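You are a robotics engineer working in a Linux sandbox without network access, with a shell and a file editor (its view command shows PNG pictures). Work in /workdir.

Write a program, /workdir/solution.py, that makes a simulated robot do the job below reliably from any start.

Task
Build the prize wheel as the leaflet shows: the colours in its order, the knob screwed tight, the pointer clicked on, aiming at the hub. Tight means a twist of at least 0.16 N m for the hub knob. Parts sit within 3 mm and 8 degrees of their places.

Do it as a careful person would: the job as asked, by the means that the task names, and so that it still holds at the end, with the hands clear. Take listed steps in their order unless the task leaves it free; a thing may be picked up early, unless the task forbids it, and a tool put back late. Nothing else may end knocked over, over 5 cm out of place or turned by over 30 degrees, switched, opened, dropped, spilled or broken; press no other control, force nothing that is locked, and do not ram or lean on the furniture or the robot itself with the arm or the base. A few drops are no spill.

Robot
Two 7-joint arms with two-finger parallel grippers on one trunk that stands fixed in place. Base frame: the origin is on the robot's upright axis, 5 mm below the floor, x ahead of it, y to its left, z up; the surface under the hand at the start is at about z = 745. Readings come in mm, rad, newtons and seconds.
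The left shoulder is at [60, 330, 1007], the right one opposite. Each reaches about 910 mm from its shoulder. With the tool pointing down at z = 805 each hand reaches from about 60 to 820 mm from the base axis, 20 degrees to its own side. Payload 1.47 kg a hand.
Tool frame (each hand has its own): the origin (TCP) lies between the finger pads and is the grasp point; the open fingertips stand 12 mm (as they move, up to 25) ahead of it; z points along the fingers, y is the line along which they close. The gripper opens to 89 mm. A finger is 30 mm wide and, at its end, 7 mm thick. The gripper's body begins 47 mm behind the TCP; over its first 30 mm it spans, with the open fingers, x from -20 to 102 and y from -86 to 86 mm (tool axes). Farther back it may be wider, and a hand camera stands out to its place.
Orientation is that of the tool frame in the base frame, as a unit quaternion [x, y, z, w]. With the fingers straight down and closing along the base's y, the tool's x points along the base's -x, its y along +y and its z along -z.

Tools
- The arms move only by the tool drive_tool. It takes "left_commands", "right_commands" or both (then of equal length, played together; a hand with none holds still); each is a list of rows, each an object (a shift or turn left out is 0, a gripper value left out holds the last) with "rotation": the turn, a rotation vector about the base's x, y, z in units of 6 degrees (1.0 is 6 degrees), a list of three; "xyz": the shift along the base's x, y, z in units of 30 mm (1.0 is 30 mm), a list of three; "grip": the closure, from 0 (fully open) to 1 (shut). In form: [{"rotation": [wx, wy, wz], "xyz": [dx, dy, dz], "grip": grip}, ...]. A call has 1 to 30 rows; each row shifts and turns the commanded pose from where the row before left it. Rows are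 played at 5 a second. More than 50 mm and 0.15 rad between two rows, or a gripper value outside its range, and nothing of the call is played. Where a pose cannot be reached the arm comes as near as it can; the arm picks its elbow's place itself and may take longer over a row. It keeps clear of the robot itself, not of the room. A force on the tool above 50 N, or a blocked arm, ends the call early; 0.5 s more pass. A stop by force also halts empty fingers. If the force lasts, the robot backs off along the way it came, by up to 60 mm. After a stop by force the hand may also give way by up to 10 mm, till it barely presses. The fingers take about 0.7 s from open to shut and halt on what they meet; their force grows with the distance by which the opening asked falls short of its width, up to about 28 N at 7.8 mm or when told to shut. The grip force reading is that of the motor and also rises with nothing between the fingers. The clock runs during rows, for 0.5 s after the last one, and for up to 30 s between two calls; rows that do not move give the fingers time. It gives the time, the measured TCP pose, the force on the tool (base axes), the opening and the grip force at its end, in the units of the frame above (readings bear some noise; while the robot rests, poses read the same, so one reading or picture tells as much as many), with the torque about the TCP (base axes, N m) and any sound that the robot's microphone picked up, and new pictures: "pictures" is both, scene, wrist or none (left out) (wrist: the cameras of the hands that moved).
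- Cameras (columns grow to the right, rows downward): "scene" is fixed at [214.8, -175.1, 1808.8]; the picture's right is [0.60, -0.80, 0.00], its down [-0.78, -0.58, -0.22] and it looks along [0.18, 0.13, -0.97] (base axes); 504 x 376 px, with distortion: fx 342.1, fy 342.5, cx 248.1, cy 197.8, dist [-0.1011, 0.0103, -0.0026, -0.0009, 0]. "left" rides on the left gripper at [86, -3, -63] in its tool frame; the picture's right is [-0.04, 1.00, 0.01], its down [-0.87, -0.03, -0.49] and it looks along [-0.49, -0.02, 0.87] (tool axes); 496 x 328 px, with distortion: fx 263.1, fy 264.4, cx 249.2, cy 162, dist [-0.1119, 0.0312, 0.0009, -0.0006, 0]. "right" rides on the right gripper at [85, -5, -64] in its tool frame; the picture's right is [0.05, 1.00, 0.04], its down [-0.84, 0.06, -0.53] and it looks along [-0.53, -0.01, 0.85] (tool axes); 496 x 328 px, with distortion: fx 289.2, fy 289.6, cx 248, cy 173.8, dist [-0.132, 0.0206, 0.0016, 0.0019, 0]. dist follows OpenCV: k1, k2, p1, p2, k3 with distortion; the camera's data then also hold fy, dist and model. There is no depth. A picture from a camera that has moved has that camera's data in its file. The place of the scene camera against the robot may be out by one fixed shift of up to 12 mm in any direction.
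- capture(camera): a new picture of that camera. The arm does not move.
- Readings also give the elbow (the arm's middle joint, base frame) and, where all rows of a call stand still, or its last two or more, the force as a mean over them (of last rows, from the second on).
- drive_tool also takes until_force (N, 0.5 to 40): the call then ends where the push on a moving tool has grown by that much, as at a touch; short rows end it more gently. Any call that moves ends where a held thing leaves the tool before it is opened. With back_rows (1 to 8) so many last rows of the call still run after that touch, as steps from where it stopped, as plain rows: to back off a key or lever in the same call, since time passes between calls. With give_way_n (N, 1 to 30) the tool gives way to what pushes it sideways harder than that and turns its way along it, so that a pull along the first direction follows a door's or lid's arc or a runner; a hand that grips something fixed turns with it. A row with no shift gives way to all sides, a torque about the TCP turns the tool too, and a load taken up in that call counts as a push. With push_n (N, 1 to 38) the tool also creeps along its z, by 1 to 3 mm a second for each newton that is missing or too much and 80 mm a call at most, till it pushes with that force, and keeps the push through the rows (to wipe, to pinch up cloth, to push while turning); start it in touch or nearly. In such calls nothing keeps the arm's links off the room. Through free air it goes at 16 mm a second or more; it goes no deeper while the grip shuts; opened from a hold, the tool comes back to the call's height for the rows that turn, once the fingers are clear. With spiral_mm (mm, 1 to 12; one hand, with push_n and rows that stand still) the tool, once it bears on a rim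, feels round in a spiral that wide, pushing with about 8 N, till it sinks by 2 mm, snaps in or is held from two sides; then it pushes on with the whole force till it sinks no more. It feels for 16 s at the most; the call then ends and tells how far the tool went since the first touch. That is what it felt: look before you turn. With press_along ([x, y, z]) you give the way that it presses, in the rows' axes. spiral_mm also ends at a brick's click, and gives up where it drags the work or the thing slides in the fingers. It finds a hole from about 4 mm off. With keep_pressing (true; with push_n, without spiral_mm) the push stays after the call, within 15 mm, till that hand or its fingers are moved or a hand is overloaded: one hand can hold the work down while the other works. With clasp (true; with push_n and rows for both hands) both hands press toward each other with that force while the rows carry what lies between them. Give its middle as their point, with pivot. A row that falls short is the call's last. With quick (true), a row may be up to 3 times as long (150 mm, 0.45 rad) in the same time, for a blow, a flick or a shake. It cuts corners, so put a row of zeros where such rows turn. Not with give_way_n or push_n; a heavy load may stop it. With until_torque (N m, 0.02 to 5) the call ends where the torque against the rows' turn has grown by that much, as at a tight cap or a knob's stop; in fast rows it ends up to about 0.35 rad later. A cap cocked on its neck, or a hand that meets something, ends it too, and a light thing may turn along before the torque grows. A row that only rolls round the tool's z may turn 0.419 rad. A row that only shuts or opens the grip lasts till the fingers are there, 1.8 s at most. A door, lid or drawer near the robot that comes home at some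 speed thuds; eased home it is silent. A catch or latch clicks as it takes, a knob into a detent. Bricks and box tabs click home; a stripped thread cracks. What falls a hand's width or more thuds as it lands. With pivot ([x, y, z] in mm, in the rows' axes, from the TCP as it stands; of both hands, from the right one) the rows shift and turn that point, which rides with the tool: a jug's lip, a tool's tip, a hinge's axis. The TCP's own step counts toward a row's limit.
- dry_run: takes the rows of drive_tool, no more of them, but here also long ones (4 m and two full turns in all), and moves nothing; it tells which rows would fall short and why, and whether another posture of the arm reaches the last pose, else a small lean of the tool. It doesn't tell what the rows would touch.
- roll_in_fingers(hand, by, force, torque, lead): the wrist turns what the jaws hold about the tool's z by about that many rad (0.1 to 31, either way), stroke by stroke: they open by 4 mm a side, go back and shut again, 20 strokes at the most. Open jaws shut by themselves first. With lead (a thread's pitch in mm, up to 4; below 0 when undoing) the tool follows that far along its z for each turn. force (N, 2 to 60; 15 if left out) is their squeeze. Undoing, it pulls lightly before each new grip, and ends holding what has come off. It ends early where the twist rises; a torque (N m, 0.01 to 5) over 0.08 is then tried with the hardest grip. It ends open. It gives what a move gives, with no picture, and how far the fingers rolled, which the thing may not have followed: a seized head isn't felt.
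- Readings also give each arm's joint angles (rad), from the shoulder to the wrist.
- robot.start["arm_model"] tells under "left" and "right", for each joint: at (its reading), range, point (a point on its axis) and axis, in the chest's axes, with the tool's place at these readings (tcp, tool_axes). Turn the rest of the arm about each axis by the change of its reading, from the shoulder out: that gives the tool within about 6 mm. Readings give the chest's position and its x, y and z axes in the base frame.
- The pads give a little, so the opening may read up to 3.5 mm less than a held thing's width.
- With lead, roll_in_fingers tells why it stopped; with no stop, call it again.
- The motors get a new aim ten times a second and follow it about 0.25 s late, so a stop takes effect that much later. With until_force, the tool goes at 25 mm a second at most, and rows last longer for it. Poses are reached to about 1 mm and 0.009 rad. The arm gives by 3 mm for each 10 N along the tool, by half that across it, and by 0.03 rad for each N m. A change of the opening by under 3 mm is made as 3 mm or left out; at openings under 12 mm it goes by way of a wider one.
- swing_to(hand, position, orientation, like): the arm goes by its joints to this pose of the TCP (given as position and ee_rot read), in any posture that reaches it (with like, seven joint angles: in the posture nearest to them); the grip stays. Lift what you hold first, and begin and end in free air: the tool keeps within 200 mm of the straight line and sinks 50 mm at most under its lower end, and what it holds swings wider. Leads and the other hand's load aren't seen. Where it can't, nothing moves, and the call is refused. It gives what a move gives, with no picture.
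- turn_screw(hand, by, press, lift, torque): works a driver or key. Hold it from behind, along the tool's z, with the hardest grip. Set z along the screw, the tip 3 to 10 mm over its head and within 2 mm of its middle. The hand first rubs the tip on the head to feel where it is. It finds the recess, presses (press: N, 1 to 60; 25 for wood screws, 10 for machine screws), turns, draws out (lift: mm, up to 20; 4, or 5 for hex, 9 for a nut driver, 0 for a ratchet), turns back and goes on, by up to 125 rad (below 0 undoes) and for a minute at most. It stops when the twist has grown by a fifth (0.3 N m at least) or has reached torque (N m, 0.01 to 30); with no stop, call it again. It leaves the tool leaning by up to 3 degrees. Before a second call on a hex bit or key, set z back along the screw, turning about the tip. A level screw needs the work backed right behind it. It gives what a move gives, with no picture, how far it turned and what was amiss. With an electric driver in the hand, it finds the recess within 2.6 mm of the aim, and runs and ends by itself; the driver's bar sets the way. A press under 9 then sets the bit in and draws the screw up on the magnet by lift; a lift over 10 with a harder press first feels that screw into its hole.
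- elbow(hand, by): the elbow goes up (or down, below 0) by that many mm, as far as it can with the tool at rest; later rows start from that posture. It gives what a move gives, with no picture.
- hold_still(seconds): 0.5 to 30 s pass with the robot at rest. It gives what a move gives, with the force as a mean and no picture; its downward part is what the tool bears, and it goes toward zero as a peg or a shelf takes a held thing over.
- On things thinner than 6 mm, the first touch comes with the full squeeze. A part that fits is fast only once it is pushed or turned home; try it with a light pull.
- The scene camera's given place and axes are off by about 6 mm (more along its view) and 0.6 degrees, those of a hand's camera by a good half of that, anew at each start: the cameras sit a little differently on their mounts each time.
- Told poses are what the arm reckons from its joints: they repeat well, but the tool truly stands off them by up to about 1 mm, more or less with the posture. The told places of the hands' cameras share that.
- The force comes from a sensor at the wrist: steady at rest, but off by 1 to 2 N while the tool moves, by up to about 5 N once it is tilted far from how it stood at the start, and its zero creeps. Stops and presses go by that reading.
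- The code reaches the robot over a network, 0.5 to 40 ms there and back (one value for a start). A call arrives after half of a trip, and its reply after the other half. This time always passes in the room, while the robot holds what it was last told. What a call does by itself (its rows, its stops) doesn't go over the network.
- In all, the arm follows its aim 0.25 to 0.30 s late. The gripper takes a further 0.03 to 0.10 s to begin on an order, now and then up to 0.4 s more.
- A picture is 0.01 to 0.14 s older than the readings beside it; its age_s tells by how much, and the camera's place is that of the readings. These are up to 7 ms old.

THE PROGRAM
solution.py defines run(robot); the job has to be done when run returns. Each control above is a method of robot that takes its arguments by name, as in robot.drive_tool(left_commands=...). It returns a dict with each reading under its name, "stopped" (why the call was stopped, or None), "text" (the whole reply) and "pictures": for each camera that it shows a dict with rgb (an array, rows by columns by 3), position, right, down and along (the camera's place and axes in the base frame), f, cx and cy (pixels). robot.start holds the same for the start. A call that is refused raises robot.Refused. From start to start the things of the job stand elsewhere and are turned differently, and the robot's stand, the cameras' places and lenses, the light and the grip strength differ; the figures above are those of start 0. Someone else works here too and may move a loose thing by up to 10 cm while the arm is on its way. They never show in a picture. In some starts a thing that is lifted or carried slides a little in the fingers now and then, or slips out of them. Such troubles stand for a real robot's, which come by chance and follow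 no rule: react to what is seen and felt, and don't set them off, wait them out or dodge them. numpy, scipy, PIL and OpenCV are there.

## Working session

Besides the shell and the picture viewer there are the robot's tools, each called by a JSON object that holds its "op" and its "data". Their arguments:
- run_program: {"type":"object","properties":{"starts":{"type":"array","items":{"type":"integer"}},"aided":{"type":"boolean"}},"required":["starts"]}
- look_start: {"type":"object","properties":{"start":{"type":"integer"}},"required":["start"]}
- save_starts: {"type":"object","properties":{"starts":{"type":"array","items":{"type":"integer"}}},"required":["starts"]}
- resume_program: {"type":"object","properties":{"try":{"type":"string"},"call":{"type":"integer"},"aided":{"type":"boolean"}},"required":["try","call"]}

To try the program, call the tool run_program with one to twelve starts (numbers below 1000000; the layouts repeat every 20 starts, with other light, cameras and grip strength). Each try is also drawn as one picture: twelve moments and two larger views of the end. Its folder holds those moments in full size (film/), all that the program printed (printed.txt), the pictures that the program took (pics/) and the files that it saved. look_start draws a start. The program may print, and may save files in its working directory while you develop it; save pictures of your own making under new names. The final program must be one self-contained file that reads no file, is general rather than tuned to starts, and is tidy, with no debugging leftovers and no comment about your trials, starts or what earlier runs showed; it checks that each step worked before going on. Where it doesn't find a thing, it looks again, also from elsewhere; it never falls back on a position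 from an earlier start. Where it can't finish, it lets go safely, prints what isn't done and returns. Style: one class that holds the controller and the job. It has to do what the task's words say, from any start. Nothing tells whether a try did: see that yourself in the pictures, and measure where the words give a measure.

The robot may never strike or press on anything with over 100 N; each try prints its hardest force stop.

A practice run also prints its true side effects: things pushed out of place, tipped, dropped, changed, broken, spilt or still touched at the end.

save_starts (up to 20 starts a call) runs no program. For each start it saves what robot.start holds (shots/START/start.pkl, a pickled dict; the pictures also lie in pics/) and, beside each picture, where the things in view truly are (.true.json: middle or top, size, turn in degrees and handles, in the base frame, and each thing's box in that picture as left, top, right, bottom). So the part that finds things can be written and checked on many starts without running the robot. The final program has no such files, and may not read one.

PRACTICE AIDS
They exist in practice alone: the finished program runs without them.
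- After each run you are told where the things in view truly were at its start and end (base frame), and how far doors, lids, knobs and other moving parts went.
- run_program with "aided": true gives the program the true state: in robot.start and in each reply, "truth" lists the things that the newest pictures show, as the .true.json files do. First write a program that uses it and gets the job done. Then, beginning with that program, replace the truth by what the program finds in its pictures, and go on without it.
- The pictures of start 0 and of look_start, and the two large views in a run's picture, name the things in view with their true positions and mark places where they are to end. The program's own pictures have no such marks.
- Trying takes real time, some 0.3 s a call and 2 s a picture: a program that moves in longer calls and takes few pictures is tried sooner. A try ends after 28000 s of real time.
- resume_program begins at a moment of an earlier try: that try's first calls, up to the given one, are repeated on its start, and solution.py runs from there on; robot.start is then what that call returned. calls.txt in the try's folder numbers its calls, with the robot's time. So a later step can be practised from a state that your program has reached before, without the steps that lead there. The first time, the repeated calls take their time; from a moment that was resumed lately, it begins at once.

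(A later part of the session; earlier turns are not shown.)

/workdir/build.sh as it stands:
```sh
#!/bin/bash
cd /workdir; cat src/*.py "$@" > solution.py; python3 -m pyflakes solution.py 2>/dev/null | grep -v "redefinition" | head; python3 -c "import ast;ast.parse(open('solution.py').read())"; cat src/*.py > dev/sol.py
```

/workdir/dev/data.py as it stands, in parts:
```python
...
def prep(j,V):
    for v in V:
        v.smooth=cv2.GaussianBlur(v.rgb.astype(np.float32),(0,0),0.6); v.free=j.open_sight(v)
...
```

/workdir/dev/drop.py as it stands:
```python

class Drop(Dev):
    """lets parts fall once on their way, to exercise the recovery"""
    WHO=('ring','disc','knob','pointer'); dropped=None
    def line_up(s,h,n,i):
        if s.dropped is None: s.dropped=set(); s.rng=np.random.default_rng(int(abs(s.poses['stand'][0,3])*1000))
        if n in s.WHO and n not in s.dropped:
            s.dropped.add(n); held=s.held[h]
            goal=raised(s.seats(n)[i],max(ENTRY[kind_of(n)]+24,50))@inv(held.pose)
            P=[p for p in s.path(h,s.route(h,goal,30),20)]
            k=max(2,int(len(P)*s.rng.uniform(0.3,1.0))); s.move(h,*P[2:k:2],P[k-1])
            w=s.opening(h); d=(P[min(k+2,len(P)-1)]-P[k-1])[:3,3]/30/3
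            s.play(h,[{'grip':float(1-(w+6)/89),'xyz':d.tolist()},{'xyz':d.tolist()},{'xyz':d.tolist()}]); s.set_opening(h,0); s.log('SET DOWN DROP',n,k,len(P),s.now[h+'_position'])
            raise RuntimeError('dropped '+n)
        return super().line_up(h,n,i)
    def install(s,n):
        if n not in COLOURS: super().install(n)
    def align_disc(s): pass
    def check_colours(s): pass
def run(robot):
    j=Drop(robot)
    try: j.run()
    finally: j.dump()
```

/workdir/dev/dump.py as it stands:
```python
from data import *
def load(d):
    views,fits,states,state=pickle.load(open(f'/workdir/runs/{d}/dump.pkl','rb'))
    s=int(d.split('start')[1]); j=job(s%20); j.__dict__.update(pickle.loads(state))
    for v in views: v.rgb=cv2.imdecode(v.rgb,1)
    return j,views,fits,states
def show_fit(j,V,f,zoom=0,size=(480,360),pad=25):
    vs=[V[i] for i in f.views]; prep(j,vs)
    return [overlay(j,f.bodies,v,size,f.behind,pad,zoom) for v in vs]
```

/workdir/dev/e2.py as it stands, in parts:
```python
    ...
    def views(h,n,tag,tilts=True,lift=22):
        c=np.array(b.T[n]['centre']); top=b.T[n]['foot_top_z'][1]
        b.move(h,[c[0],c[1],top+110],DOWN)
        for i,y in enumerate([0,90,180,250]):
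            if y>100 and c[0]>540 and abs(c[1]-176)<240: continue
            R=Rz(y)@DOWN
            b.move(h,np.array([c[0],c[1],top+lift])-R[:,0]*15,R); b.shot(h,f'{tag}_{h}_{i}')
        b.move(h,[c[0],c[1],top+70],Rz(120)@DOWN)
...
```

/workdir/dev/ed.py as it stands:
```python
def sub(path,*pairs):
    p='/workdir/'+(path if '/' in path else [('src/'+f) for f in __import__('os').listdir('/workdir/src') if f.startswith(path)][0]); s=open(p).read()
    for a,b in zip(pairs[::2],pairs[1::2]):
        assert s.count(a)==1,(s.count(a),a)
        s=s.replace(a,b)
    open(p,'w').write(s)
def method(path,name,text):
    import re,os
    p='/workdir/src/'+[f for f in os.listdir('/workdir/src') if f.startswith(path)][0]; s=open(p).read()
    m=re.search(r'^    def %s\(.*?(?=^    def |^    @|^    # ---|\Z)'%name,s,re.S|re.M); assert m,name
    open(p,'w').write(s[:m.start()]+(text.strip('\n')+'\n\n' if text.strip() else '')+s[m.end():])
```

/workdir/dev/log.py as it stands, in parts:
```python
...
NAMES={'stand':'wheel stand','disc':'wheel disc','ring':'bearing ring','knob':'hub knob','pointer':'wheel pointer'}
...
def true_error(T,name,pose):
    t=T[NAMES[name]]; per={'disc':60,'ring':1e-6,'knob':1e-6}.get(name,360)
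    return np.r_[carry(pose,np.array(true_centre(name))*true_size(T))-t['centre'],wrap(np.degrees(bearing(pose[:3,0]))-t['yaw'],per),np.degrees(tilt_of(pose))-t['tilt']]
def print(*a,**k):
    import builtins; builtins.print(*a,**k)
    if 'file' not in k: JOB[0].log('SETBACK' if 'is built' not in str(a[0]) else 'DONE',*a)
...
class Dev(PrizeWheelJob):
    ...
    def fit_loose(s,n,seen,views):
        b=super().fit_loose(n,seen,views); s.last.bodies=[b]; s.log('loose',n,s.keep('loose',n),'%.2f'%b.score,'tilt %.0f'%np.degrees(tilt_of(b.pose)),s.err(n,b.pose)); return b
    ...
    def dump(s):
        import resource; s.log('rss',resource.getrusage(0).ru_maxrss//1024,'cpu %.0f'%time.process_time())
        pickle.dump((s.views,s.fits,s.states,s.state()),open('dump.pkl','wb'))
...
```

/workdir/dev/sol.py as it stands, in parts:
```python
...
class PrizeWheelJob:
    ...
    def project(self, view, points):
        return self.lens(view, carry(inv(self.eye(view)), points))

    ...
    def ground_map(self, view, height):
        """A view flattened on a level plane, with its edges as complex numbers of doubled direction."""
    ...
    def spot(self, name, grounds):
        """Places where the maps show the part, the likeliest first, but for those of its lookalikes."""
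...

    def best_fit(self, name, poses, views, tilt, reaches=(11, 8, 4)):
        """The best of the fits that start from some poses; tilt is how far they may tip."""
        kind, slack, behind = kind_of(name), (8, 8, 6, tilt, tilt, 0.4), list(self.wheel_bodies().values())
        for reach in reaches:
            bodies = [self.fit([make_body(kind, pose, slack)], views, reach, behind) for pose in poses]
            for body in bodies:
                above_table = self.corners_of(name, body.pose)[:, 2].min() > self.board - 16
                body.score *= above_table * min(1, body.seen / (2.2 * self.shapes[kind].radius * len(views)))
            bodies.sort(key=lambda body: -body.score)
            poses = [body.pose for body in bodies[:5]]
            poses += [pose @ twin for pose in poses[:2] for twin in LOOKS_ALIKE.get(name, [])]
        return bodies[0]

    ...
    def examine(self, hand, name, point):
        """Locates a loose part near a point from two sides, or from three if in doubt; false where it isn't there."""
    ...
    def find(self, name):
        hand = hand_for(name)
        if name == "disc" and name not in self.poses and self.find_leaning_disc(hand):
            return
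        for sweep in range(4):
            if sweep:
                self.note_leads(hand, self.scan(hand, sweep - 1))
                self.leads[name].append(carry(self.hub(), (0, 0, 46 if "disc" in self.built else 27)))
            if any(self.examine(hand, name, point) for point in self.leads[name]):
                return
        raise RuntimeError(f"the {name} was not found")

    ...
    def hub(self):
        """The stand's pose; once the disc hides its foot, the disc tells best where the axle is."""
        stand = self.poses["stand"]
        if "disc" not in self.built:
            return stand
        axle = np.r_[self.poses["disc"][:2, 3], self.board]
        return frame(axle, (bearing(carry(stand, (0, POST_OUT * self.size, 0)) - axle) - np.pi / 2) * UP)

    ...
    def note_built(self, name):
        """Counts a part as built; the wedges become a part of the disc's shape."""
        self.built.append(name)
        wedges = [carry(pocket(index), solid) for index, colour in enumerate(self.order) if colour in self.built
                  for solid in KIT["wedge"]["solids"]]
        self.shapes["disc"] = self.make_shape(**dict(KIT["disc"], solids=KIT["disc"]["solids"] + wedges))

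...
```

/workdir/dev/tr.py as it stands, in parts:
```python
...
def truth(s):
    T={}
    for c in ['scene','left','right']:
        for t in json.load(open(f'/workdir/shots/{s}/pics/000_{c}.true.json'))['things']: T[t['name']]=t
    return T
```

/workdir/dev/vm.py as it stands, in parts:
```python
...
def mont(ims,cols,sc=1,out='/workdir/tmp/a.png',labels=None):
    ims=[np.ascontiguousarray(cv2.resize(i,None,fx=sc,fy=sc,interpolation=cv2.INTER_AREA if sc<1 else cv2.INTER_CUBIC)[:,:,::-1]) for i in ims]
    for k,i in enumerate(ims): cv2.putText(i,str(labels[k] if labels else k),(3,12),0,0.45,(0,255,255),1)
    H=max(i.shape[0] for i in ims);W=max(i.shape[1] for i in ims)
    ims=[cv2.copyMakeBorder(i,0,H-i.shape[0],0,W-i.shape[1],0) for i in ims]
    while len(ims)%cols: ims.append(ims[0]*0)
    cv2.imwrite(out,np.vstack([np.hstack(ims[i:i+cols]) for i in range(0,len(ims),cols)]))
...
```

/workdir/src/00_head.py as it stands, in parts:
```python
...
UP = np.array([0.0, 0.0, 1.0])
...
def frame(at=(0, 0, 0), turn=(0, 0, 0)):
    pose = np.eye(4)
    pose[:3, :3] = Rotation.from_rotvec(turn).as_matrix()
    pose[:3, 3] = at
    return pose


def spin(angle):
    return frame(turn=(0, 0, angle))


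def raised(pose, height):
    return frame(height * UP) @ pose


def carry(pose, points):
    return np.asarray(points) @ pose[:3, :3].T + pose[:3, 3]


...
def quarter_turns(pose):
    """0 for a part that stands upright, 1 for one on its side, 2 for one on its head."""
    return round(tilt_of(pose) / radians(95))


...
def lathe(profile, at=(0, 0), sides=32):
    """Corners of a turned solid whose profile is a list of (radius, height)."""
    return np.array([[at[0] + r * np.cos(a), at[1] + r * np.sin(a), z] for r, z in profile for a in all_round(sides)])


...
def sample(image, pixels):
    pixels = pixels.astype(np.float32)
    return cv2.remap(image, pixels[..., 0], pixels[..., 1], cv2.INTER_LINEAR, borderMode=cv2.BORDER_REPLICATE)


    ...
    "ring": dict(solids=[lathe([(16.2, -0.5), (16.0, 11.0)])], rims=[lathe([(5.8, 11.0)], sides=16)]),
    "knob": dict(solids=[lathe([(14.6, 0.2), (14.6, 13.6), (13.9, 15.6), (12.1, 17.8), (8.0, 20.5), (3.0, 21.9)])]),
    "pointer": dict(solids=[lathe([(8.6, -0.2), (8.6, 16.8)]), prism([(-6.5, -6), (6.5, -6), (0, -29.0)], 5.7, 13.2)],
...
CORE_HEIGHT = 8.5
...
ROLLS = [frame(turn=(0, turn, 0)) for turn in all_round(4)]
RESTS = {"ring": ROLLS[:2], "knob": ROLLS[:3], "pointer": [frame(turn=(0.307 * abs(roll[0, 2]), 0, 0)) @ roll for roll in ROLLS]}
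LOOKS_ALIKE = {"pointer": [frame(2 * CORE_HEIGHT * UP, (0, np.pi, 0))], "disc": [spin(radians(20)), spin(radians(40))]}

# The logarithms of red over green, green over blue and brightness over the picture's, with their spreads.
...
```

{"op": "run_program", "data": {"starts": [60,61,63,66,67,70], "aided": true}}

```text
start 60: the program ran to its end; ended at 670 s after 325 calls; force stops 0; side effects: none; picture: runs/024_start60/film.png
truly, at the start (base frame, mm): wheel stand middle [524.0, -51.0, 790.0], turned 8.0 degrees; bearing ring middle [755.0, 196.0, 751.0], turned 96.0 degrees; wheel disc middle [465.0, 259.0, 770.0], turned 53.0 degrees; purple prize wedge middle [568.0, -240.0, 768.0], turned -136.0 degrees; red prize wedge middle [695.0, -216.0, 768.0], turned -133.0 degrees; blue prize wedge middle [707.0, -397.0, 768.0], turned -30.0 degrees; orange prize wedge middle [436.0, -226.0, 768.0], turned 87.0 degrees; green prize wedge middle [532.0, -431.0, 762.0], turned 42.0 degrees; yellow prize wedge middle [424.0, -371.0, 768.0], turned -24.0 degrees; hub knob middle [620.0, 223.0, 765.0], turned 59.0 degrees; wheel pointer middle [699.0, 92.0, 763.0], turned 21.0 degrees; wheel parts board middle [577.0, -47.0, 750.0], turned -92.0 degrees
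truly, at the end (base frame, mm): wheel stand middle [523.0, -51.0, 790.0], turned 9.0 degrees; wheel disc middle [527.0, -77.0, 799.0], turned 10.0 degrees; purple prize wedge middle [568.0, -240.0, 768.0], turned -136.0 degrees; red prize wedge middle [695.0, -216.0, 768.0], turned -133.0 degrees; blue prize wedge middle [707.0, -397.0, 768.0], turned -30.0 degrees; orange prize wedge middle [436.0, -226.0, 768.0], turned 87.0 degrees; green prize wedge middle [532.0, -431.0, 762.0], turned 42.0 degrees; yellow prize wedge middle [424.0, -371.0, 768.0], turned -24.0 degrees; hub knob middle [527.0, -77.0, 826.0], turned -100.0 degrees; wheel pointer middle [511.0, 19.0, 808.0], turned 10.0 degrees
dropped ring
dropped disc
dropped knob
dropped pointer
the left hand did not arrive (out of reach)
the wheel is built: purple, red, blue, orange, green, yellow

start 61: the program ran to its end; ended at 902 s after 409 calls; force stops 0; side effects: none; picture: runs/024_start61/film.png
truly, at the start (base frame, mm): wheel stand middle [487.0, -13.0, 790.0], turned 20.0 degrees; bearing ring middle [553.0, 372.0, 748.0], turned 15.0 degrees; wheel disc middle [382.0, 268.0, 768.0], turned -59.0 degrees; yellow prize wedge middle [401.0, -316.0, 766.0], turned -70.0 degrees; red prize wedge middle [614.0, -163.0, 766.0], turned 126.0 degrees; purple prize wedge middle [423.0, -192.0, 766.0], turned 85.0 degrees; orange prize wedge middle [705.0, -333.0, 760.0], turned 132.0 degrees; green prize wedge middle [562.0, -377.0, 763.0], turned -109.0 degrees; blue prize wedge middle [500.0, -182.0, 766.0], turned -158.0 degrees; hub knob middle [543.0, 291.0, 763.0], turned -2.0 degrees; wheel pointer middle [654.0, 154.0, 754.0], turned -86.0 degrees; wheel parts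 board middle [517.0, -17.0, 747.0], turned -88.0 degrees
truly, at the end (base frame, mm): wheel stand middle [488.0, -13.0, 790.0], turned 20.0 degrees; wheel disc middle [497.0, -39.0, 799.0], turned -40.0 degrees; yellow prize wedge middle [401.0, -316.0, 766.0], turned -70.0 degrees; red prize wedge middle [614.0, -163.0, 766.0], turned 126.0 degrees; purple prize wedge middle [424.0, -192.0, 766.0], turned 85.0 degrees; orange prize wedge middle [706.0, -333.0, 760.0], turned 132.0 degrees; green prize wedge middle [562.0, -378.0, 763.0], turned -109.0 degrees; blue prize wedge middle [501.0, -182.0, 766.0], turned -158.0 degrees; hub knob middle [492.0, 119.0, 763.0], turned 69.0 degrees; wheel pointer middle [655.0, 154.0, 754.0], turned -86.0 degrees
dropped ring
dropped disc
dropped knob
the knob did not go on
the knob did not go on
the knob did not go on
the knob did not go on
the knob did not go on
the knob could not be fitted; not fitted: red, orange, yellow, green, blue, purple, knob, pointer

start 63: the program ran to its end; ended at 609 s after 289 calls; force stops 0; side effects: none; picture: runs/024_start63/film.png
truly, at the start (base frame, mm): wheel stand middle [402.0, 121.0, 794.0], turned 4.0 degrees; bearing ring middle [563.0, 429.0, 764.0], turned -46.0 degrees; wheel disc middle [394.0, 348.0, 773.0], turned -63.0 degrees; blue prize wedge middle [265.0, -40.0, 769.0], turned 72.0 degrees; purple prize wedge middle [550.0, -99.0, 771.0], turned 73.0 degrees; yellow prize wedge middle [298.0, -275.0, 761.0], turned -7.0 degrees; orange prize wedge middle [603.0, -173.0, 765.0], turned -178.0 degrees; green prize wedge middle [419.0, -262.0, 766.0], turned -44.0 degrees; red prize wedge middle [411.0, -70.0, 771.0], turned -41.0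 degrees; hub knob middle [526.0, 317.0, 769.0], turned 99.0 degrees; wheel pointer middle [547.0, 230.0, 767.0], turned 86.0 degrees; wheel parts board middle [427.0, 106.0, 753.0], turned -91.0 degrees; wheel leaflet middle [744.0, 176.0, 873.0], turned -94.0 degrees
truly, at the end (base frame, mm): wheel stand middle [402.0, 122.0, 794.0], turned 4.0 degrees; wheel disc middle [404.0, 96.0, 802.0], turned -55.0 degrees; blue prize wedge middle [265.0, -40.0, 768.0], turned 73.0 degrees; purple prize wedge middle [550.0, -99.0, 771.0], turned 73.0 degrees; yellow prize wedge middle [298.0, -275.0, 761.0], turned -7.0 degrees; orange prize wedge middle [604.0, -173.0, 765.0], turned -178.0 degrees; green prize wedge middle [419.0, -263.0, 766.0], turned -45.0 degrees; red prize wedge middle [411.0, -70.0, 771.0], turned -41.0 degrees; hub knob middle [404.0, 95.0, 830.0], turned -135.0 degrees; wheel pointer middle [397.0, 193.0, 811.0], turned 4.0 degrees; wheel parts board middle [427.0, 106.0, 753.0], turned -91.0 degrees
dropped ring
dropped disc
dropped knob
dropped pointer
the wheel is built: blue, purple, yellow, orange, green, red

start 66: the program ran to its end; ended at 700 s after 347 calls; force stops 0; side effects: none; picture: runs/024_start66/film.png
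truly, at the start (base frame, mm): wheel stand middle [572.0, -38.0, 793.0], turned -58.0 degrees; bearing ring middle [575.0, 108.0, 762.0], turned 62.0 degrees; wheel disc middle [437.0, 243.0, 772.0], turned -61.0 degrees; blue prize wedge middle [419.0, -240.0, 765.0], turned -95.0 degrees; red prize wedge middle [672.0, -192.0, 770.0], turned -164.0 degrees; purple prize wedge middle [589.0, -321.0, 770.0], turned 43.0 degrees; orange prize wedge middle [811.0, -292.0, 760.0], turned 139.0 degrees; green prize wedge middle [717.0, -328.0, 770.0], turned 121.0 degrees; yellow prize wedge middle [533.0, -227.0, 770.0], turned -126.0 degrees; hub knob middle [666.0, 286.0, 758.0], turned -86.0 degrees; wheel pointer middle [593.0, 193.0, 765.0], turned 27.0 degrees; wheel parts board middle [550.0, -35.0, 752.0], turned -77.0 degrees
truly, at the end (base frame, mm): wheel stand middle [572.0, -37.0, 793.0], turned -59.0 degrees; wheel disc middle [549.0, -51.0, 802.0], turned -59.0 degrees; blue prize wedge middle [419.0, -240.0, 765.0], turned -95.0 degrees; red prize wedge middle [672.0, -192.0, 770.0], turned -164.0 degrees; purple prize wedge middle [589.0, -321.0, 770.0], turned 43.0 degrees; orange prize wedge middle [811.0, -292.0, 760.0], turned 139.0 degrees; green prize wedge middle [717.0, -329.0, 770.0], turned 121.0 degrees; yellow prize wedge middle [534.0, -227.0, 770.0], turned -126.0 degrees; hub knob middle [549.0, -51.0, 829.0], turned 101.0 degrees; wheel pointer middle [635.0, 1.0, 811.0], turned -58.0 degrees; green staff t-shirt middle [672.0, 591.0, 787.0], its own corners (two of the hem, then the upper outer ends) [[760.0, 500.0, 749.0], [553.0, 579.0, 748.0], [562.0, 564.0, 766.0], [724.0, 605.0, 748.0]], the middle of its top edge [589.0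, 629.0, 758.0], 14% lying open
dropped ring
dropped disc
dropped knob
dropped pointer
the wheel is built: blue, red, purple, orange, green, yellow

start 67: the program ran to its end; ended at 820 s after 366 calls; force stops 0; side effects: none; picture: runs/024_start67/film.png
truly, at the start (base frame, mm): wheel stand middle [604.0, 20.0, 794.0], turned -112.0 degrees; bearing ring middle [779.0, 392.0, 755.0], turned 156.0 degrees; wheel disc middle [555.0, 228.0, 774.0], turned 177.0 degrees; purple prize wedge middle [549.0, -122.0, 772.0], turned -109.0 degrees; yellow prize wedge middle [368.0, -303.0, 766.0], turned -91.0 degrees; blue prize wedge middle [406.0, -56.0, 767.0], turned -150.0 degrees; orange prize wedge middle [684.0, -260.0, 772.0], turned -60.0 degrees; green prize wedge middle [519.0, -341.0, 762.0], turned 74.0 degrees; red prize wedge middle [673.0, -156.0, 772.0], turned 137.0 degrees; hub knob middle [731.0, 267.0, 770.0], turned -66.0 degrees; wheel pointer middle [730.0, 176.0, 768.0], turned -120.0 degrees; wheel parts board middle [599.0, 30.0, 754.0], turned -101.0 degrees
truly, at the end (base frame, mm): wheel stand middle [603.0, 20.0, 794.0], turned -112.0 degrees; wheel disc middle [580.0, 30.0, 802.0], turned -173.0 degrees; yellow prize wedge middle [367.0, -304.0, 766.0], turned -91.0 degrees; blue prize wedge middle [404.0, -56.0, 767.0], turned -151.0 degrees; orange prize wedge middle [684.0, -260.0, 772.0], turned -60.0 degrees; green prize wedge middle [519.0, -341.0, 762.0], turned 74.0 degrees; red prize wedge middle [673.0, -156.0, 772.0], turned 137.0 degrees; hub knob middle [598.0, 164.0, 770.0], turned 130.0 degrees; wheel pointer middle [731.0, 176.0, 768.0], turned -120.0 degrees
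dropped ring
dropped disc
dropped knob
the knob did not go on
the knob did not go on
the knob did not go on
the knob did not go on
the knob did not go on
the knob could not be fitted; not fitted: red, orange, yellow, green, blue, purple, knob, pointer

start 70: the program ran to its end; ended at 717 s after 340 calls; force stops 0; side effects: none; picture: runs/024_start70/film.png
truly, at the start (base frame, mm): wheel stand middle [451.0, 124.0, 777.0], turned -68.0 degrees; bearing ring middle [715.0, 427.0, 738.0], turned 144.0 degrees; wheel disc middle [374.0, 429.0, 757.0], turned 58.0 degrees; purple prize wedge middle [667.0, -129.0, 755.0], turned -24.0 degrees; yellow prize wedge middle [448.0, -140.0, 755.0], turned -47.0 degrees; blue prize wedge middle [373.0, -54.0, 752.0], turned -161.0 degrees; orange prize wedge middle [658.0, -23.0, 755.0], turned -95.0 degrees; green prize wedge middle [553.0, -158.0, 755.0], turned -32.0 degrees; red prize wedge middle [516.0, -37.0, 755.0], turned -167.0 degrees; hub knob middle [593.0, 496.0, 743.0], turned 118.0 degrees; wheel pointer middle [607.0, 361.0, 744.0], turned -49.0 degrees; wheel parts board middle [497.0, 146.0, 738.0], turned -78.0 degrees; wheel leaflet middle [793.0, 153.0, 857.0], turned -84.0 degrees
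truly, at the end (base frame, mm): wheel stand middle [451.0, 124.0, 777.0], turned -69.0 degrees; wheel disc middle [428.0, 114.0, 785.0], turned 51.0 degrees; purple prize wedge middle [668.0, -129.0, 755.0], turned -24.0 degrees; yellow prize wedge middle [448.0, -140.0, 755.0], turned -47.0 degrees; blue prize wedge middle [372.0, -55.0, 752.0], turned -161.0 degrees; orange prize wedge middle [658.0, -23.0, 755.0], turned -95.0 degrees; green prize wedge middle [553.0, -158.0, 755.0], turned -32.0 degrees; hub knob middle [428.0, 115.0, 811.0], turned -110.0 degrees; wheel pointer middle [515.0, 149.0, 793.0], turned -68.0 degrees; wheel parts board middle [497.0, 146.0, 738.0], turned -78.0 degrees
dropped ring
dropped disc
dropped knob
dropped pointer
the wheel is built: purple, yellow, blue, orange, green, red
```

```bash
cd /workdir && for s in 61 67; do grep -A60 "DROP knob" runs/024_start$s/log.txt | grep -v "force': 8\|force': 15\|seat knob\|force': 4" | cut -c1-230 | head -24; echo; done; grep -A70 "DROP pointer" runs/024_start60/log.txt | grep -v "until_force\|seat po" | cut -c1-200 | head -12;  ./py - <<'EOF'
from dump import *
ims=[]
for d,n in (('024_start61','knob'),('024_start67','knob')):
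    j,V,F,S=load(d)
    fs=[f for f in F if f.tag=='loose' and f.name==n]
    for f in fs[1:3]:
        vs=[V[i] for i in f.views]; prep(j,vs)
        print(vs[-1].truth[NAMES[n]])
        ims+=show_fit(j,V,f,0,(380,300),20)[:2]
mont(ims,4)
EOF
```

```text
[169 294] SET DOWN DROP knob 20 23 [496.2, -39.3, 894.4]
[169 294] SETBACK dropped knob
[173 303] FIND WHEEL left
[182 312] loose knob f20 0.33 tilt 90 [ -2.9   3.8  -1.7  -0.  -90. ]
[185 321] loose knob f21 0.27 tilt 90 [ -3.9   5.   -0.1   0.  -90. ]
[188 328] scan left 0
[202 350] loose knob f22 0.31 tilt 90 [ 16.3  -9.1   4.5  -0.  -90. ]
[205 358] loose knob f23 0.30 tilt 90 [ 12.3 -10.2  -3.8   0.  -90. ]
[222 383] loose knob f24 0.76 tilt 0 [   0.1   -0.1    6.7   -0.  -180. ]
[222 383] take knob lean 0 yaw 89 w 30.4
[230 401] held knob f25 d [-0.9  0.1  0.1  0.   0.   0.2] | knob 0.50 n23 [  -0.1    0.8    6.8   -0.  -180. ] | stand 0.71 n47 [-0.5  0.5 -0.3  0.1  0. ] | disc 0.91 n355 [ 0.2  0.1 -0.5 -0.1  0.1]
[232 403] held knob f26 d [-0.3  0.   0.   0.   0.  -0.1] | knob 0.63 n24 [  -0.1   -0.2    7.4   -0.  -179.9] | stand 0.62 n25 [-0.4  0.6 -0.3  0.1  0. ] | disc 0.91 n336 [ 0.3 -0.  -0.4 -0.1  0.1]
[233 403]     drive_tool left {'until_force': 5} [496.0, -37.6, 864.4] F [-0.4, 0.0, 0.6] M 0.02 w 30.5 ['stopped in row 3 (left hand): FORCE th']
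[233 404] lowered knob 19.4
[234 404]     drive_tool left {'push_n': 6, 'spiral_mm': 3, 'press_along': [-0.0, -0.0, -1.0]} [496.0, -41.8, 864.3] F [1.8, 0.4, 3.0] M 0.01 w 30.5 ['the left tool went since the first touch: [0.1, -4.2, 0.0]']
[235 421]     drive_tool left {'until_force': 5} [494.8, -42.2, 864.3] F [0.6, 0.3, 1.2] M 0.02 w 30.5 ['stopped in row 2 (left hand): FORCE th']
[235 422] lowered knob 19.3
[236 422]     drive_tool left {'push_n': 6, 'spiral_mm': 3, 'press_along': [-0.0, -0.0, -1.0]} [498.4, -32.7, 864.0] F [-1.8, 3.1, 6.3] M 0.01 w 30.5 ['the left tool went since the first touch: [3.5, 9.7, -0.3]']
[237 434]     drive_tool left {'until_force': 5} [498.4, -32.6, 864.0] F [0.0, 0.5, 0.2] M 0.02 w 30.5 ['stopped in row 3 (left hand): FORCE th']
[237 435] lowered knob 19.0
[238 435]     drive_tool left {'push_n': 6, 'spiral_mm': 3, 'press_along': [-0.0, -0.0, -1.0]} [498.9, -33.5, 863.8] F [2.6, 1.5, 4.1] M 0.02 w 30.5 ['the left tool went since the first touch: [0.6, -0.6, -0.2]']
[238 452] SETBACK the knob did not go on
[241 460] FIND WHEEL left
[244 463] SET DOWN left [488.1 116.3 751.4]

[167 298] SET DOWN DROP knob 13 21 [630.1, 108.9, 892.1]
[167 298] SETBACK dropped knob
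[171 307] FIND WHEEL left
[180 317] loose knob f21 0.93 tilt 0 [   0.3   -0.6    5.4   -0.  -180. ]
[180 317] take knob lean 0 yaw 199 w 27.8
[189 333] held knob f22 d [-0.4  0.1  0.2  0.   0.1 -0. ] | knob 0.76 n23 [   0.8   -1.     4.5    0.  -179.2] | stand 0.73 n98 [-0.2  1.   0.6 -0.3  0. ] | disc 0.89 n388 [0.  0.4 0.2 0.1 0.2]
[194 337] held knob f23 d [-0.  -0.2  0.2 -0.   0.1  0. ] | knob 0.69 n22 [   0.1   -0.6    4.4   -0.  -178.6] | stand 0.78 n84 [ 0.4  0.1  0.3 -0.5  0. ] | disc 0.84 n348 [-0.2 -0.2  0.1  0.1  0.2]
[200 342]     drive_tool left {'until_force': 5} [579.1, 30.9, 864.1] F [-0.2, 0.0, 0.3] M 0.01 w 27.7 ['stopped in row 3 (left hand): FORCE th']
[200 343] lowered knob 15.8
[201 343]     drive_tool left {'push_n': 6, 'spiral_mm': 3, 'press_along': [-0.0, -0.0, -1.0]} [583.6, 32.2, 864.1] F [-2.1, 2.3, 5.4] M -0.01 w 27.7 ['the left tool went since the first touch: [4.5, 1.5, -0.1]']
[202 360]     drive_tool left {'until_force': 5} [583.5, 31.8, 863.9] F [0.2, -0.2, -0.5] M 0.0 w 27.7 ['stopped in row 3 (left hand): FORCE th']
[202 361] lowered knob 15.6
[203 361]     drive_tool left {'push_n': 6, 'spiral_mm': 3, 'press_along': [-0.0, -0.0, -1.0]} [592.6, 36.2, 858.4] F [0.5, 0.1, 1.3] M 0.0 w 26.9 ['the left tool went since the first touch: [8.5, 4.0, -5.5]', 'stopped in row 3 (l
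[204 373]     drive_tool left {'until_force': 5} [592.7, 36.2, 858.4] F [0.3, -0.2, 0.1] M 0.01 w 26.9 ['stopped in row 2 (left hand): FORCE th']
[204 374] lowered knob 10.1
[205 374]     drive_tool left {'push_n': 6, 'spiral_mm': 3, 'press_along': [-0.0, -0.0, -1.0]} [594.2, 37.6, 854.4] F [1.0, -0.2, 0.0] M 0.02 w 26.9 ['the left tool went since the first touch: [1.4, 1.4, -3.7]', 'stopped in row 3 
[205 379] SETBACK the knob did not go on
[208 387] FIND WHEEL left
[211 390] SET DOWN left [596.2 165.7 759.2]
[216 403] FIND WHEEL left
[224 414] loose knob f28 0.91 tilt 0 [   0.1   -0.4    5.4    0.  -180. ]
[224 414] take knob lean 0 yaw 159 w 27.8
[233 428] held knob f29 d [-0.   0.   0.2  0.   0.1 -0. ] | knob 0.65 n21 [  -0.4   -0.2    5.9    0.  -179.8] | stand 0.75 n111 [ 0.5 -0.2  0.5 -0.1  0. ] | disc 0.86 n403 [0.3 0.1 0.4 0.1 0.2]
[235 430] held knob f30 d [ 0.2  0.   0.2  0.   0.1 -0. ] | knob 0.65 n21 [   0.1    0.1    6.    -0.  -179.8] | stand 0.78 n96 [ 0.6 -0.3  0.3 -0.7  0. ] | disc 0.87 n353 [ 0.  -0.3  0.2 -0.2  0.2]

[229 498] SET DOWN DROP pointer 13 16 [512.1, 30.1, 879.8]
[229 498] SETBACK dropped pointer
[233 506] FIND WHEEL left
[242 517] loose pointer f28 0.77 tilt 90 [ 0.5  0.7  1.  -4.5  1. ]
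[242 517] take pointer lean 8 yaw 118 w 17.0
[245 530] SETBACK the left hand did not arrive (out of reach)
[249 538] FIND WHEEL left
[258 551] loose pointer f31 0.80 tilt 90 [ 0.6  0.5  1.1 -5.2  1. ]
[258 551] take pointer lean 8 yaw 117 w 17.0
[272 576] held pointer f32 d [ 0.7  0.   0.  -0.   0.1 -0.5] | pointer 0.77 n50 [ 0.7 -0.3  0.6  0.1 -0.4] | stand 0.82 n120 [-0.1  0.5  0.8  0.4  0. ] | disc 0.86 n367 [0.4 1.6 0.5 0.  0.1]
[277 589] SET DOWN right [528.2  79.3 755.3]
[290 618] loose pointer f33 0.84 tilt 0 [ 0.4  0.1  0.5 -0.6  0. ]
{'name': 'hub knob', 'centre': [477.0, -1.0, 799.0], 'size': [31.0, 29.0, 23.0], 'yaw': -114.0, 'tilt': 180, 'foot_top_z': [788.0, 810.0]}
{'name': 'hub knob', 'centre': [477.0, -1.0, 799.0], 'size': [31.0, 29.0, 23.0], 'yaw': -114.0, 'tilt': 180, 'foot_top_z': [788.0, 810.0]}
{'name': 'hub knob', 'centre': [673.0, 115.0, 770.0], 'size': [28.0, 27.0, 21.0], 'yaw': 64.0, 'tilt': 180, 'foot_top_z': [759.0, 780.0]}
{'name': 'hub knob', 'centre': [596.0, 163.0, 770.0], 'size': [28.0, 27.0, 21.0], 'yaw': -52.0, 'tilt': 180, 'foot_top_z': [759.0, 780.0]}
```

View /workdir/tmp/a.png

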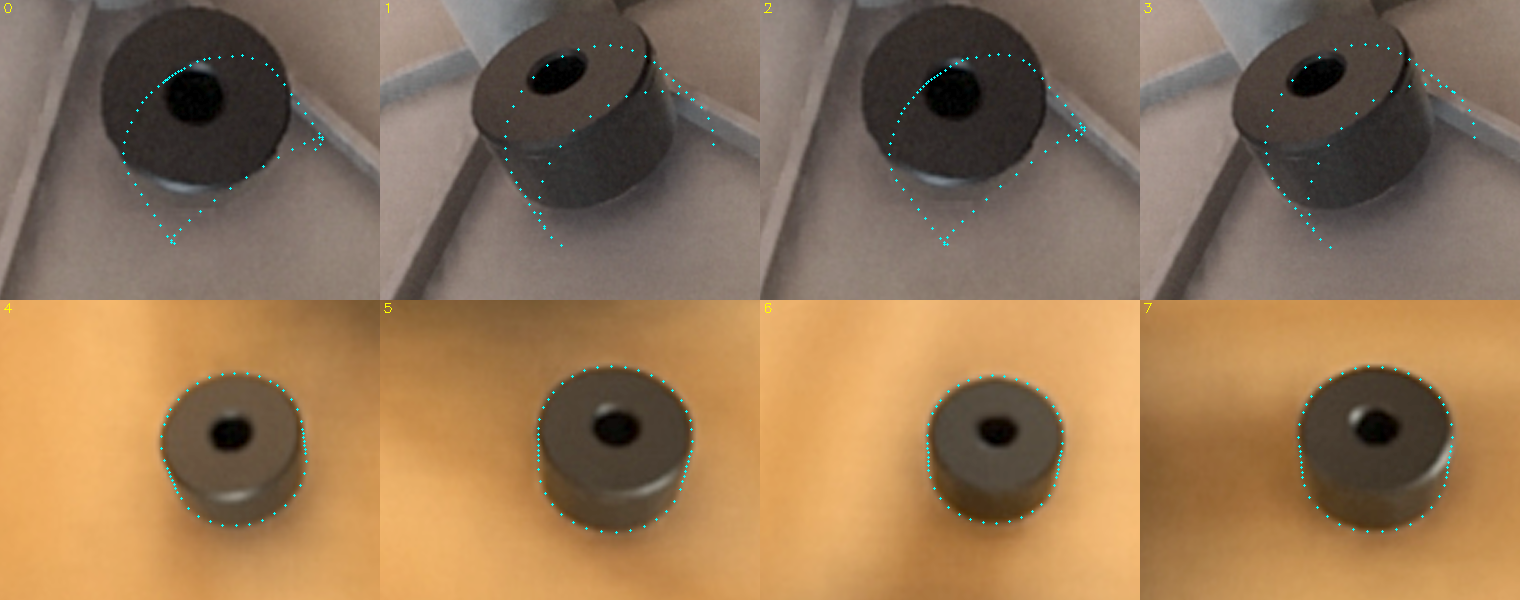

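```bash
cd /workdir && ./py - <<'EOF'
from ed import *
sub('00','''(8.0, 20.5), (3.0, 21.9)])]),''','''(8.0, 20.5), (3.0, 21.9)])],
                 rims=[lathe([(4.3, -0.1)], sides=16)]),''',
'''LOOKS_ALIKE = {"pointer": [frame(2 * CORE_HEIGHT * UP, (0, np.pi, 0))], "disc": [spin(radians(20)), spin(radians(40))]}
''','''FLIP = raised(ROLLS[2], 2 * CORE_HEIGHT)
LOOKS_ALIKE = {"knob": [FLIP], "pointer": [FLIP], "disc": [spin(radians(20)), spin(radians(40))]}
''')
sub('50','''    def best_fit(self''','''    def shows_bore(self, pose, view):
        """Whether the middle of the knob's foot is darker than the rest of it."""
        rings = self.project(view, [carry(pose, lathe([(radius * self.size, 0)])) for radius in (2, 8)])
        bore, foot = np.median(sample(view.smooth, rings).sum(2), axis=1)
        return bore < 0.55 * foot

    def best_fit(self''',
'''len(views)))
            bodies.sort''','''len(views)))
                if name == "knob" and quarter_turns(body.pose) == 2:
                    body.score *= 1.3 if all(self.shows_bore(body.pose, view) for view in views) else 0.7
            bodies.sort''')
EOF
./build.sh dev/log.py dev/drop.py; cat tmp/redo.py; cat > tmp/knob.py <<'EOF'
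from dump import *
import glob,sys
for d in sorted(glob.glob('runs/%s/dump.pkl'%sys.argv[1])):
    j,V,F,S=load(d.split('/')[1]); n=sys.argv[2]
    if n not in S: continue
    j.__dict__.update(pickle.loads(S[n])); j.note_built(j.built.pop()); last=None
    for k,f in enumerate(F):
        if f.tag!='loose' or f.name!=n or f.views[:2]==last: continue
        last=f.views[:2]; vs=[V[i] for i in last]; prep(j,vs); t=vs[-1].truth[NAMES[n]]
        eye=j.eye(vs[-1]); ray=eye[:3,:3]@(0,-.07,1); p=eye[:3,3]+155*ray
        ss=[s for s in j.spot(n,[j.ground_map(vs[-1],p[2])]) if norm(s.at-p)<32]
        if not ss: print(d,k,'none'); continue
        b=j.fit_loose(n,ss[0],vs)
        rat=[]
        for v in vs:
            pose=b.pose if quarter_turns(b.pose)==2 else b.pose@FLIP
            r=np.median(sample(v.smooth,j.project(v,[carry(pose,lathe([(r*j.size,0)])) for r in (2,8)])).sum(2),axis=1); rat.append(r[0]/r[1])
        print(d.split('/')[1],k,t['tilt'],'%.2f'%b.score,true_error(vs[-1].truth,n,b.pose).round(1),np.round(rat,2),(ss[0].at-t['centre']).round())
EOF
./py tmp/knob.py '02[2-4]_*' knob
```

```text
from dump import *
ims=[]
def redo(d,name,ks=None):
    j,V,F,S=load(d); j.__dict__.update(pickle.loads(S[name])); j.clicked=False
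    for k,f in enumerate(F):
        if f.tag=='loose' and f.name==name and (ks is None or k in ks):
            vs=[V[i] for i in f.views]; prep(j,vs); T=vs[1].truth; it=iter(vs+vs); j.look=lambda *a,**k:next(it); got=[]; j.shunned=[]
            j.fit_loose=lambda *a:(got.append(PrizeWheelJob.fit_loose(j,*a)),got[-1])[1]
            import time; t=time.time()
            ok=j.examine(hand_for(name),name,np.array(T[NAMES[name]]['centre']))
            if not got: print(d,k,'not spotted'); continue
            b=got[-1]; print(d,k,ok,len(got),'%.2f'%b.score,true_error(T,name,b.pose),[np.degrees(bearing(a)) for a in j.shunned],j.T['wheel parts board']['yaw'],'%.1fs'%(time.time()-t))
            ims.extend(overlay(j,[b],v,(260,230),pad=40) for v in vs[:2])
if __name__=='__main__':
    redo('017_start5','pointer'); redo('017_start11','ring',[2,3]); redo('017_start17','knob',[15]); redo('017_start4','blue',[18]); redo('016_start2','pointer')
    mont(ims,6)
022_start11 12 0 0.90 [-0.1  0.6 -0.1  0.   0. ] [0.86 0.82] [-4.  3. -4.]
022_start14 12 0 0.93 [ 0.5 -0.2  1.  -0.   0. ] [1.07 0.79] [-1.  4. -4.]
022_start15 12 0 0.93 [-0.3 -1.2  0.3 -0.   0. ] [0.78 1.04] [1. 2. 7.]
022_start16 12 0 0.89 [ 0.6  0.2 -0.4  0.   0. ] [0.92 0.94] [4. 2. 4.]
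022_start17 12 0 0.93 [-0.4  0.1  1.1 -0.   0. ] [1.59 0.67] [-3.  5. -3.]
022_start19 12 0 0.91 [-0.5 -0.1  1.2  0.   0. ] [0.95 1.23] [-0.  5.  6.]
022_start2 12 0 0.93 [-0.4  0.9 -0.4  0.   0. ] [1.11 0.78] [-2.  5. -6.]
022_start4 12 0 0.92 [ 1.   0.7 -0.5  0.   0. ] [1.06 1.11] [ 2. -1. -5.]
023_start70 18 0 0.85 [ 0.6 -0.4  1.2 -0.   0. ] [0.92 1.07] [-0. -3.  6.]
023_start70 21 90 0.81 [ 0.5 -0.4  0.  -0.  -0. ] [0.98 1.53] [ 1. -0. -3.]
023_start70 22 0 0.93 [0.8 0.1 1.1 0.  0. ] [0.8  1.22] [-1. -1.  1.]
024_start60 17 0 0.90 [ 0.5  0.5  0.9 -0.   0. ] [0.78 0.95] [-2. -2. -3.]
024_start60 20 0 0.91 [-0.2  0.2  0.9  0.   0. ] [0.96 1.17] [ 1. -2. -0.]
024_start61 17 0 0.92 [-0.2  0.3  1.2  0.   0. ] [1.02 0.96] [ 3. -2. -4.]
024_start61 20 180 0.35 [ -4.9  -4.6  -7.3  -0.  -90. ] [0.98 0.99] [ 10. -19. -37.]
runs/024_start61/dump.pkl 22 none
024_start61 24 180 0.98 [ 0.1  0.  -0.9 -0.  -0. ] [0.04 0.01] [ 6.  2. -1.]
024_start61 31 180 1.08 [-0.6 -0.2 -1.  -0.  -0. ] [0.04 0.06] [-2.  1.  5.]
024_start61 38 180 1.10 [ 0.4 -0.2 -0.8  0.  -0. ] [0.02 0.07] [-1.  2.  3.]
024_start61 45 180 1.09 [ 0.1 -0.4 -0.6  0.  -0. ] [0.03 0.06] [-3.  1.  4.]
024_start61 52 180 1.13 [-0.1 -0.1 -1.   0.  -0. ] [0.05 0.05] [-2.  2.  3.]
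024_start63 17 0 0.93 [-0.3 -0.7  0.1 -0.   0. ] [0.75 0.8 ] [ 1.  5. -4.]
runs/024_start63/dump.pkl 20 none
runs/024_start66/dump.pkl 18 none
024_start66 20 0 0.94 [ 0.7 -0.2  0.   0.   0. ] [1.13 1.93] [ 1. -0.  5.]
024_start66 23 0 0.94 [ 0.   0.6  1.  -0.   0. ] [1.13 1.04] [ 0. -2. -0.]
024_start67 18 0 0.93 [ 0.5 -0.4 -0.2 -0.   0. ] [0.84 1.03] [-2. -3. -4.]
024_start67 21 180 1.16 [ 0.4 -0.5 -1.4 -0.  -0. ] [0.03 0.07] [-5. -2. -1.]
024_start67 28 180 1.09 [ 0.2 -0.4 -1.4 -0.  -0. ] [0.06 0.07] [-5.  2.  1.]
024_start67 35 180 1.13 [ 0.7 -0.6 -1.6  0.  -0. ] [0.03 0.08] [-4. -0.  3.]
024_start67 42 180 1.16 [ 0.3 -0.2 -1.2 -0.  -0. ] [0.07 0.06] [-2. -4.  3.]
024_start67 49 180 1.11 [ 0.5 -0.8 -1.4  0.  -4. ] [0.03 0.08] [-1.  1.  3.]
024_start70 19 0 0.84 [ 0.5 -0.7  0.9  0.   0. ] [0.81 1.19] [-2. -3.  6.]
024_start70 22 0 0.86 [ 0.1 -0.   0.9 -0.   0. ] [0.97 0.92] [-1.  0. -0.]
```

```bash
cd /workdir && awk -F'[] []' '$2>=236 && $2<=266' runs/024_start60/log.txt | grep -v "seat po" | cut -c1-220; sed -n 242,247p runs/024_start60/calls.txt; ./py - <<'EOF'
from ed import *
sub('50','bore < 0.55 * foot','bore < 0.4 * foot',
'''                self.leads[name].append(carry(self.hub(), (0, 0, 46 if "disc" in self.built else 27)))
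            if any(self.examine(hand, name, point) for point in self.leads[name]):''',
'''            on_wheel = carry(self.hub(), (0, 0, 46 if "disc" in self.built else 27))
            if any(self.examine(hand, name, point) for point in [*self.leads[name], on_wheel]):''')
EOF
```

```text
[238 510]     drive_tool left {'until_force': 8} [529.5, 30.2, 869.2] F [0.3, 0.1, -0.4] M 0.01 w 88.4 []
[241 514]     drive_tool left {'until_force': 8} [535.6, 16.5, 828.7] F [0.0, -0.2, -0.2] M 0.0 w 88.4 []
[242 517] loose pointer f28 0.77 tilt 90 [ 0.5  0.7  1.  -4.5  1. ]
[242 517] take pointer lean 8 yaw 118 w 17.0
[244 525]     drive_tool left {'until_force': 8} [550.2, 32.5, 810.2] F [1.6, -0.6, 2.1] M 0.05 w 30.4 []
[245 530] SETBACK the left hand did not arrive (out of reach)
[247 530]     drive_tool right {'until_force': 15} [390.1, -439.7, 1094.8] F [0.0, 0.3, 0.1] M -0.02 w 88.8 []
[249 535]     drive_tool left {'until_force': 15} [549.3, 33.2, 876.7] F [0.1, 0.0, -0.7] M 0.02 w 42.2 []
[249 538] FIND WHEEL left
[254 543]     drive_tool left {'until_force': 8} [527.3, 39.7, 866.8] F [0.1, 0.0, -0.7] M 0.0 w 88.8 []
[257 548]     drive_tool left {'until_force': 8} [524.9, 26.4, 827.2] F [0.0, 0.3, -0.1] M 0.01 w 88.8 []
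[258 551] loose pointer f31 0.80 tilt 90 [ 0.6  0.5  1.1 -5.2  1. ]
[258 551] take pointer lean 8 yaw 117 w 17.0
[260 558]     drive_tool left {'until_force': 8} [549.8, 33.4, 808.9] F [0.3, 0.2, -0.4] M 0.02 w 30.7 []
242 517.3 s capture
243 525.1 s drive_tool
244 528.6 s drive_tool
245 529.6 s drive_tool
246 530.3 s drive_tool
247 533.8 s drive_tool
```

```bash
cd /workdir && ./build.sh dev/log.py dev/drop.py
```

```text
(no output)
```

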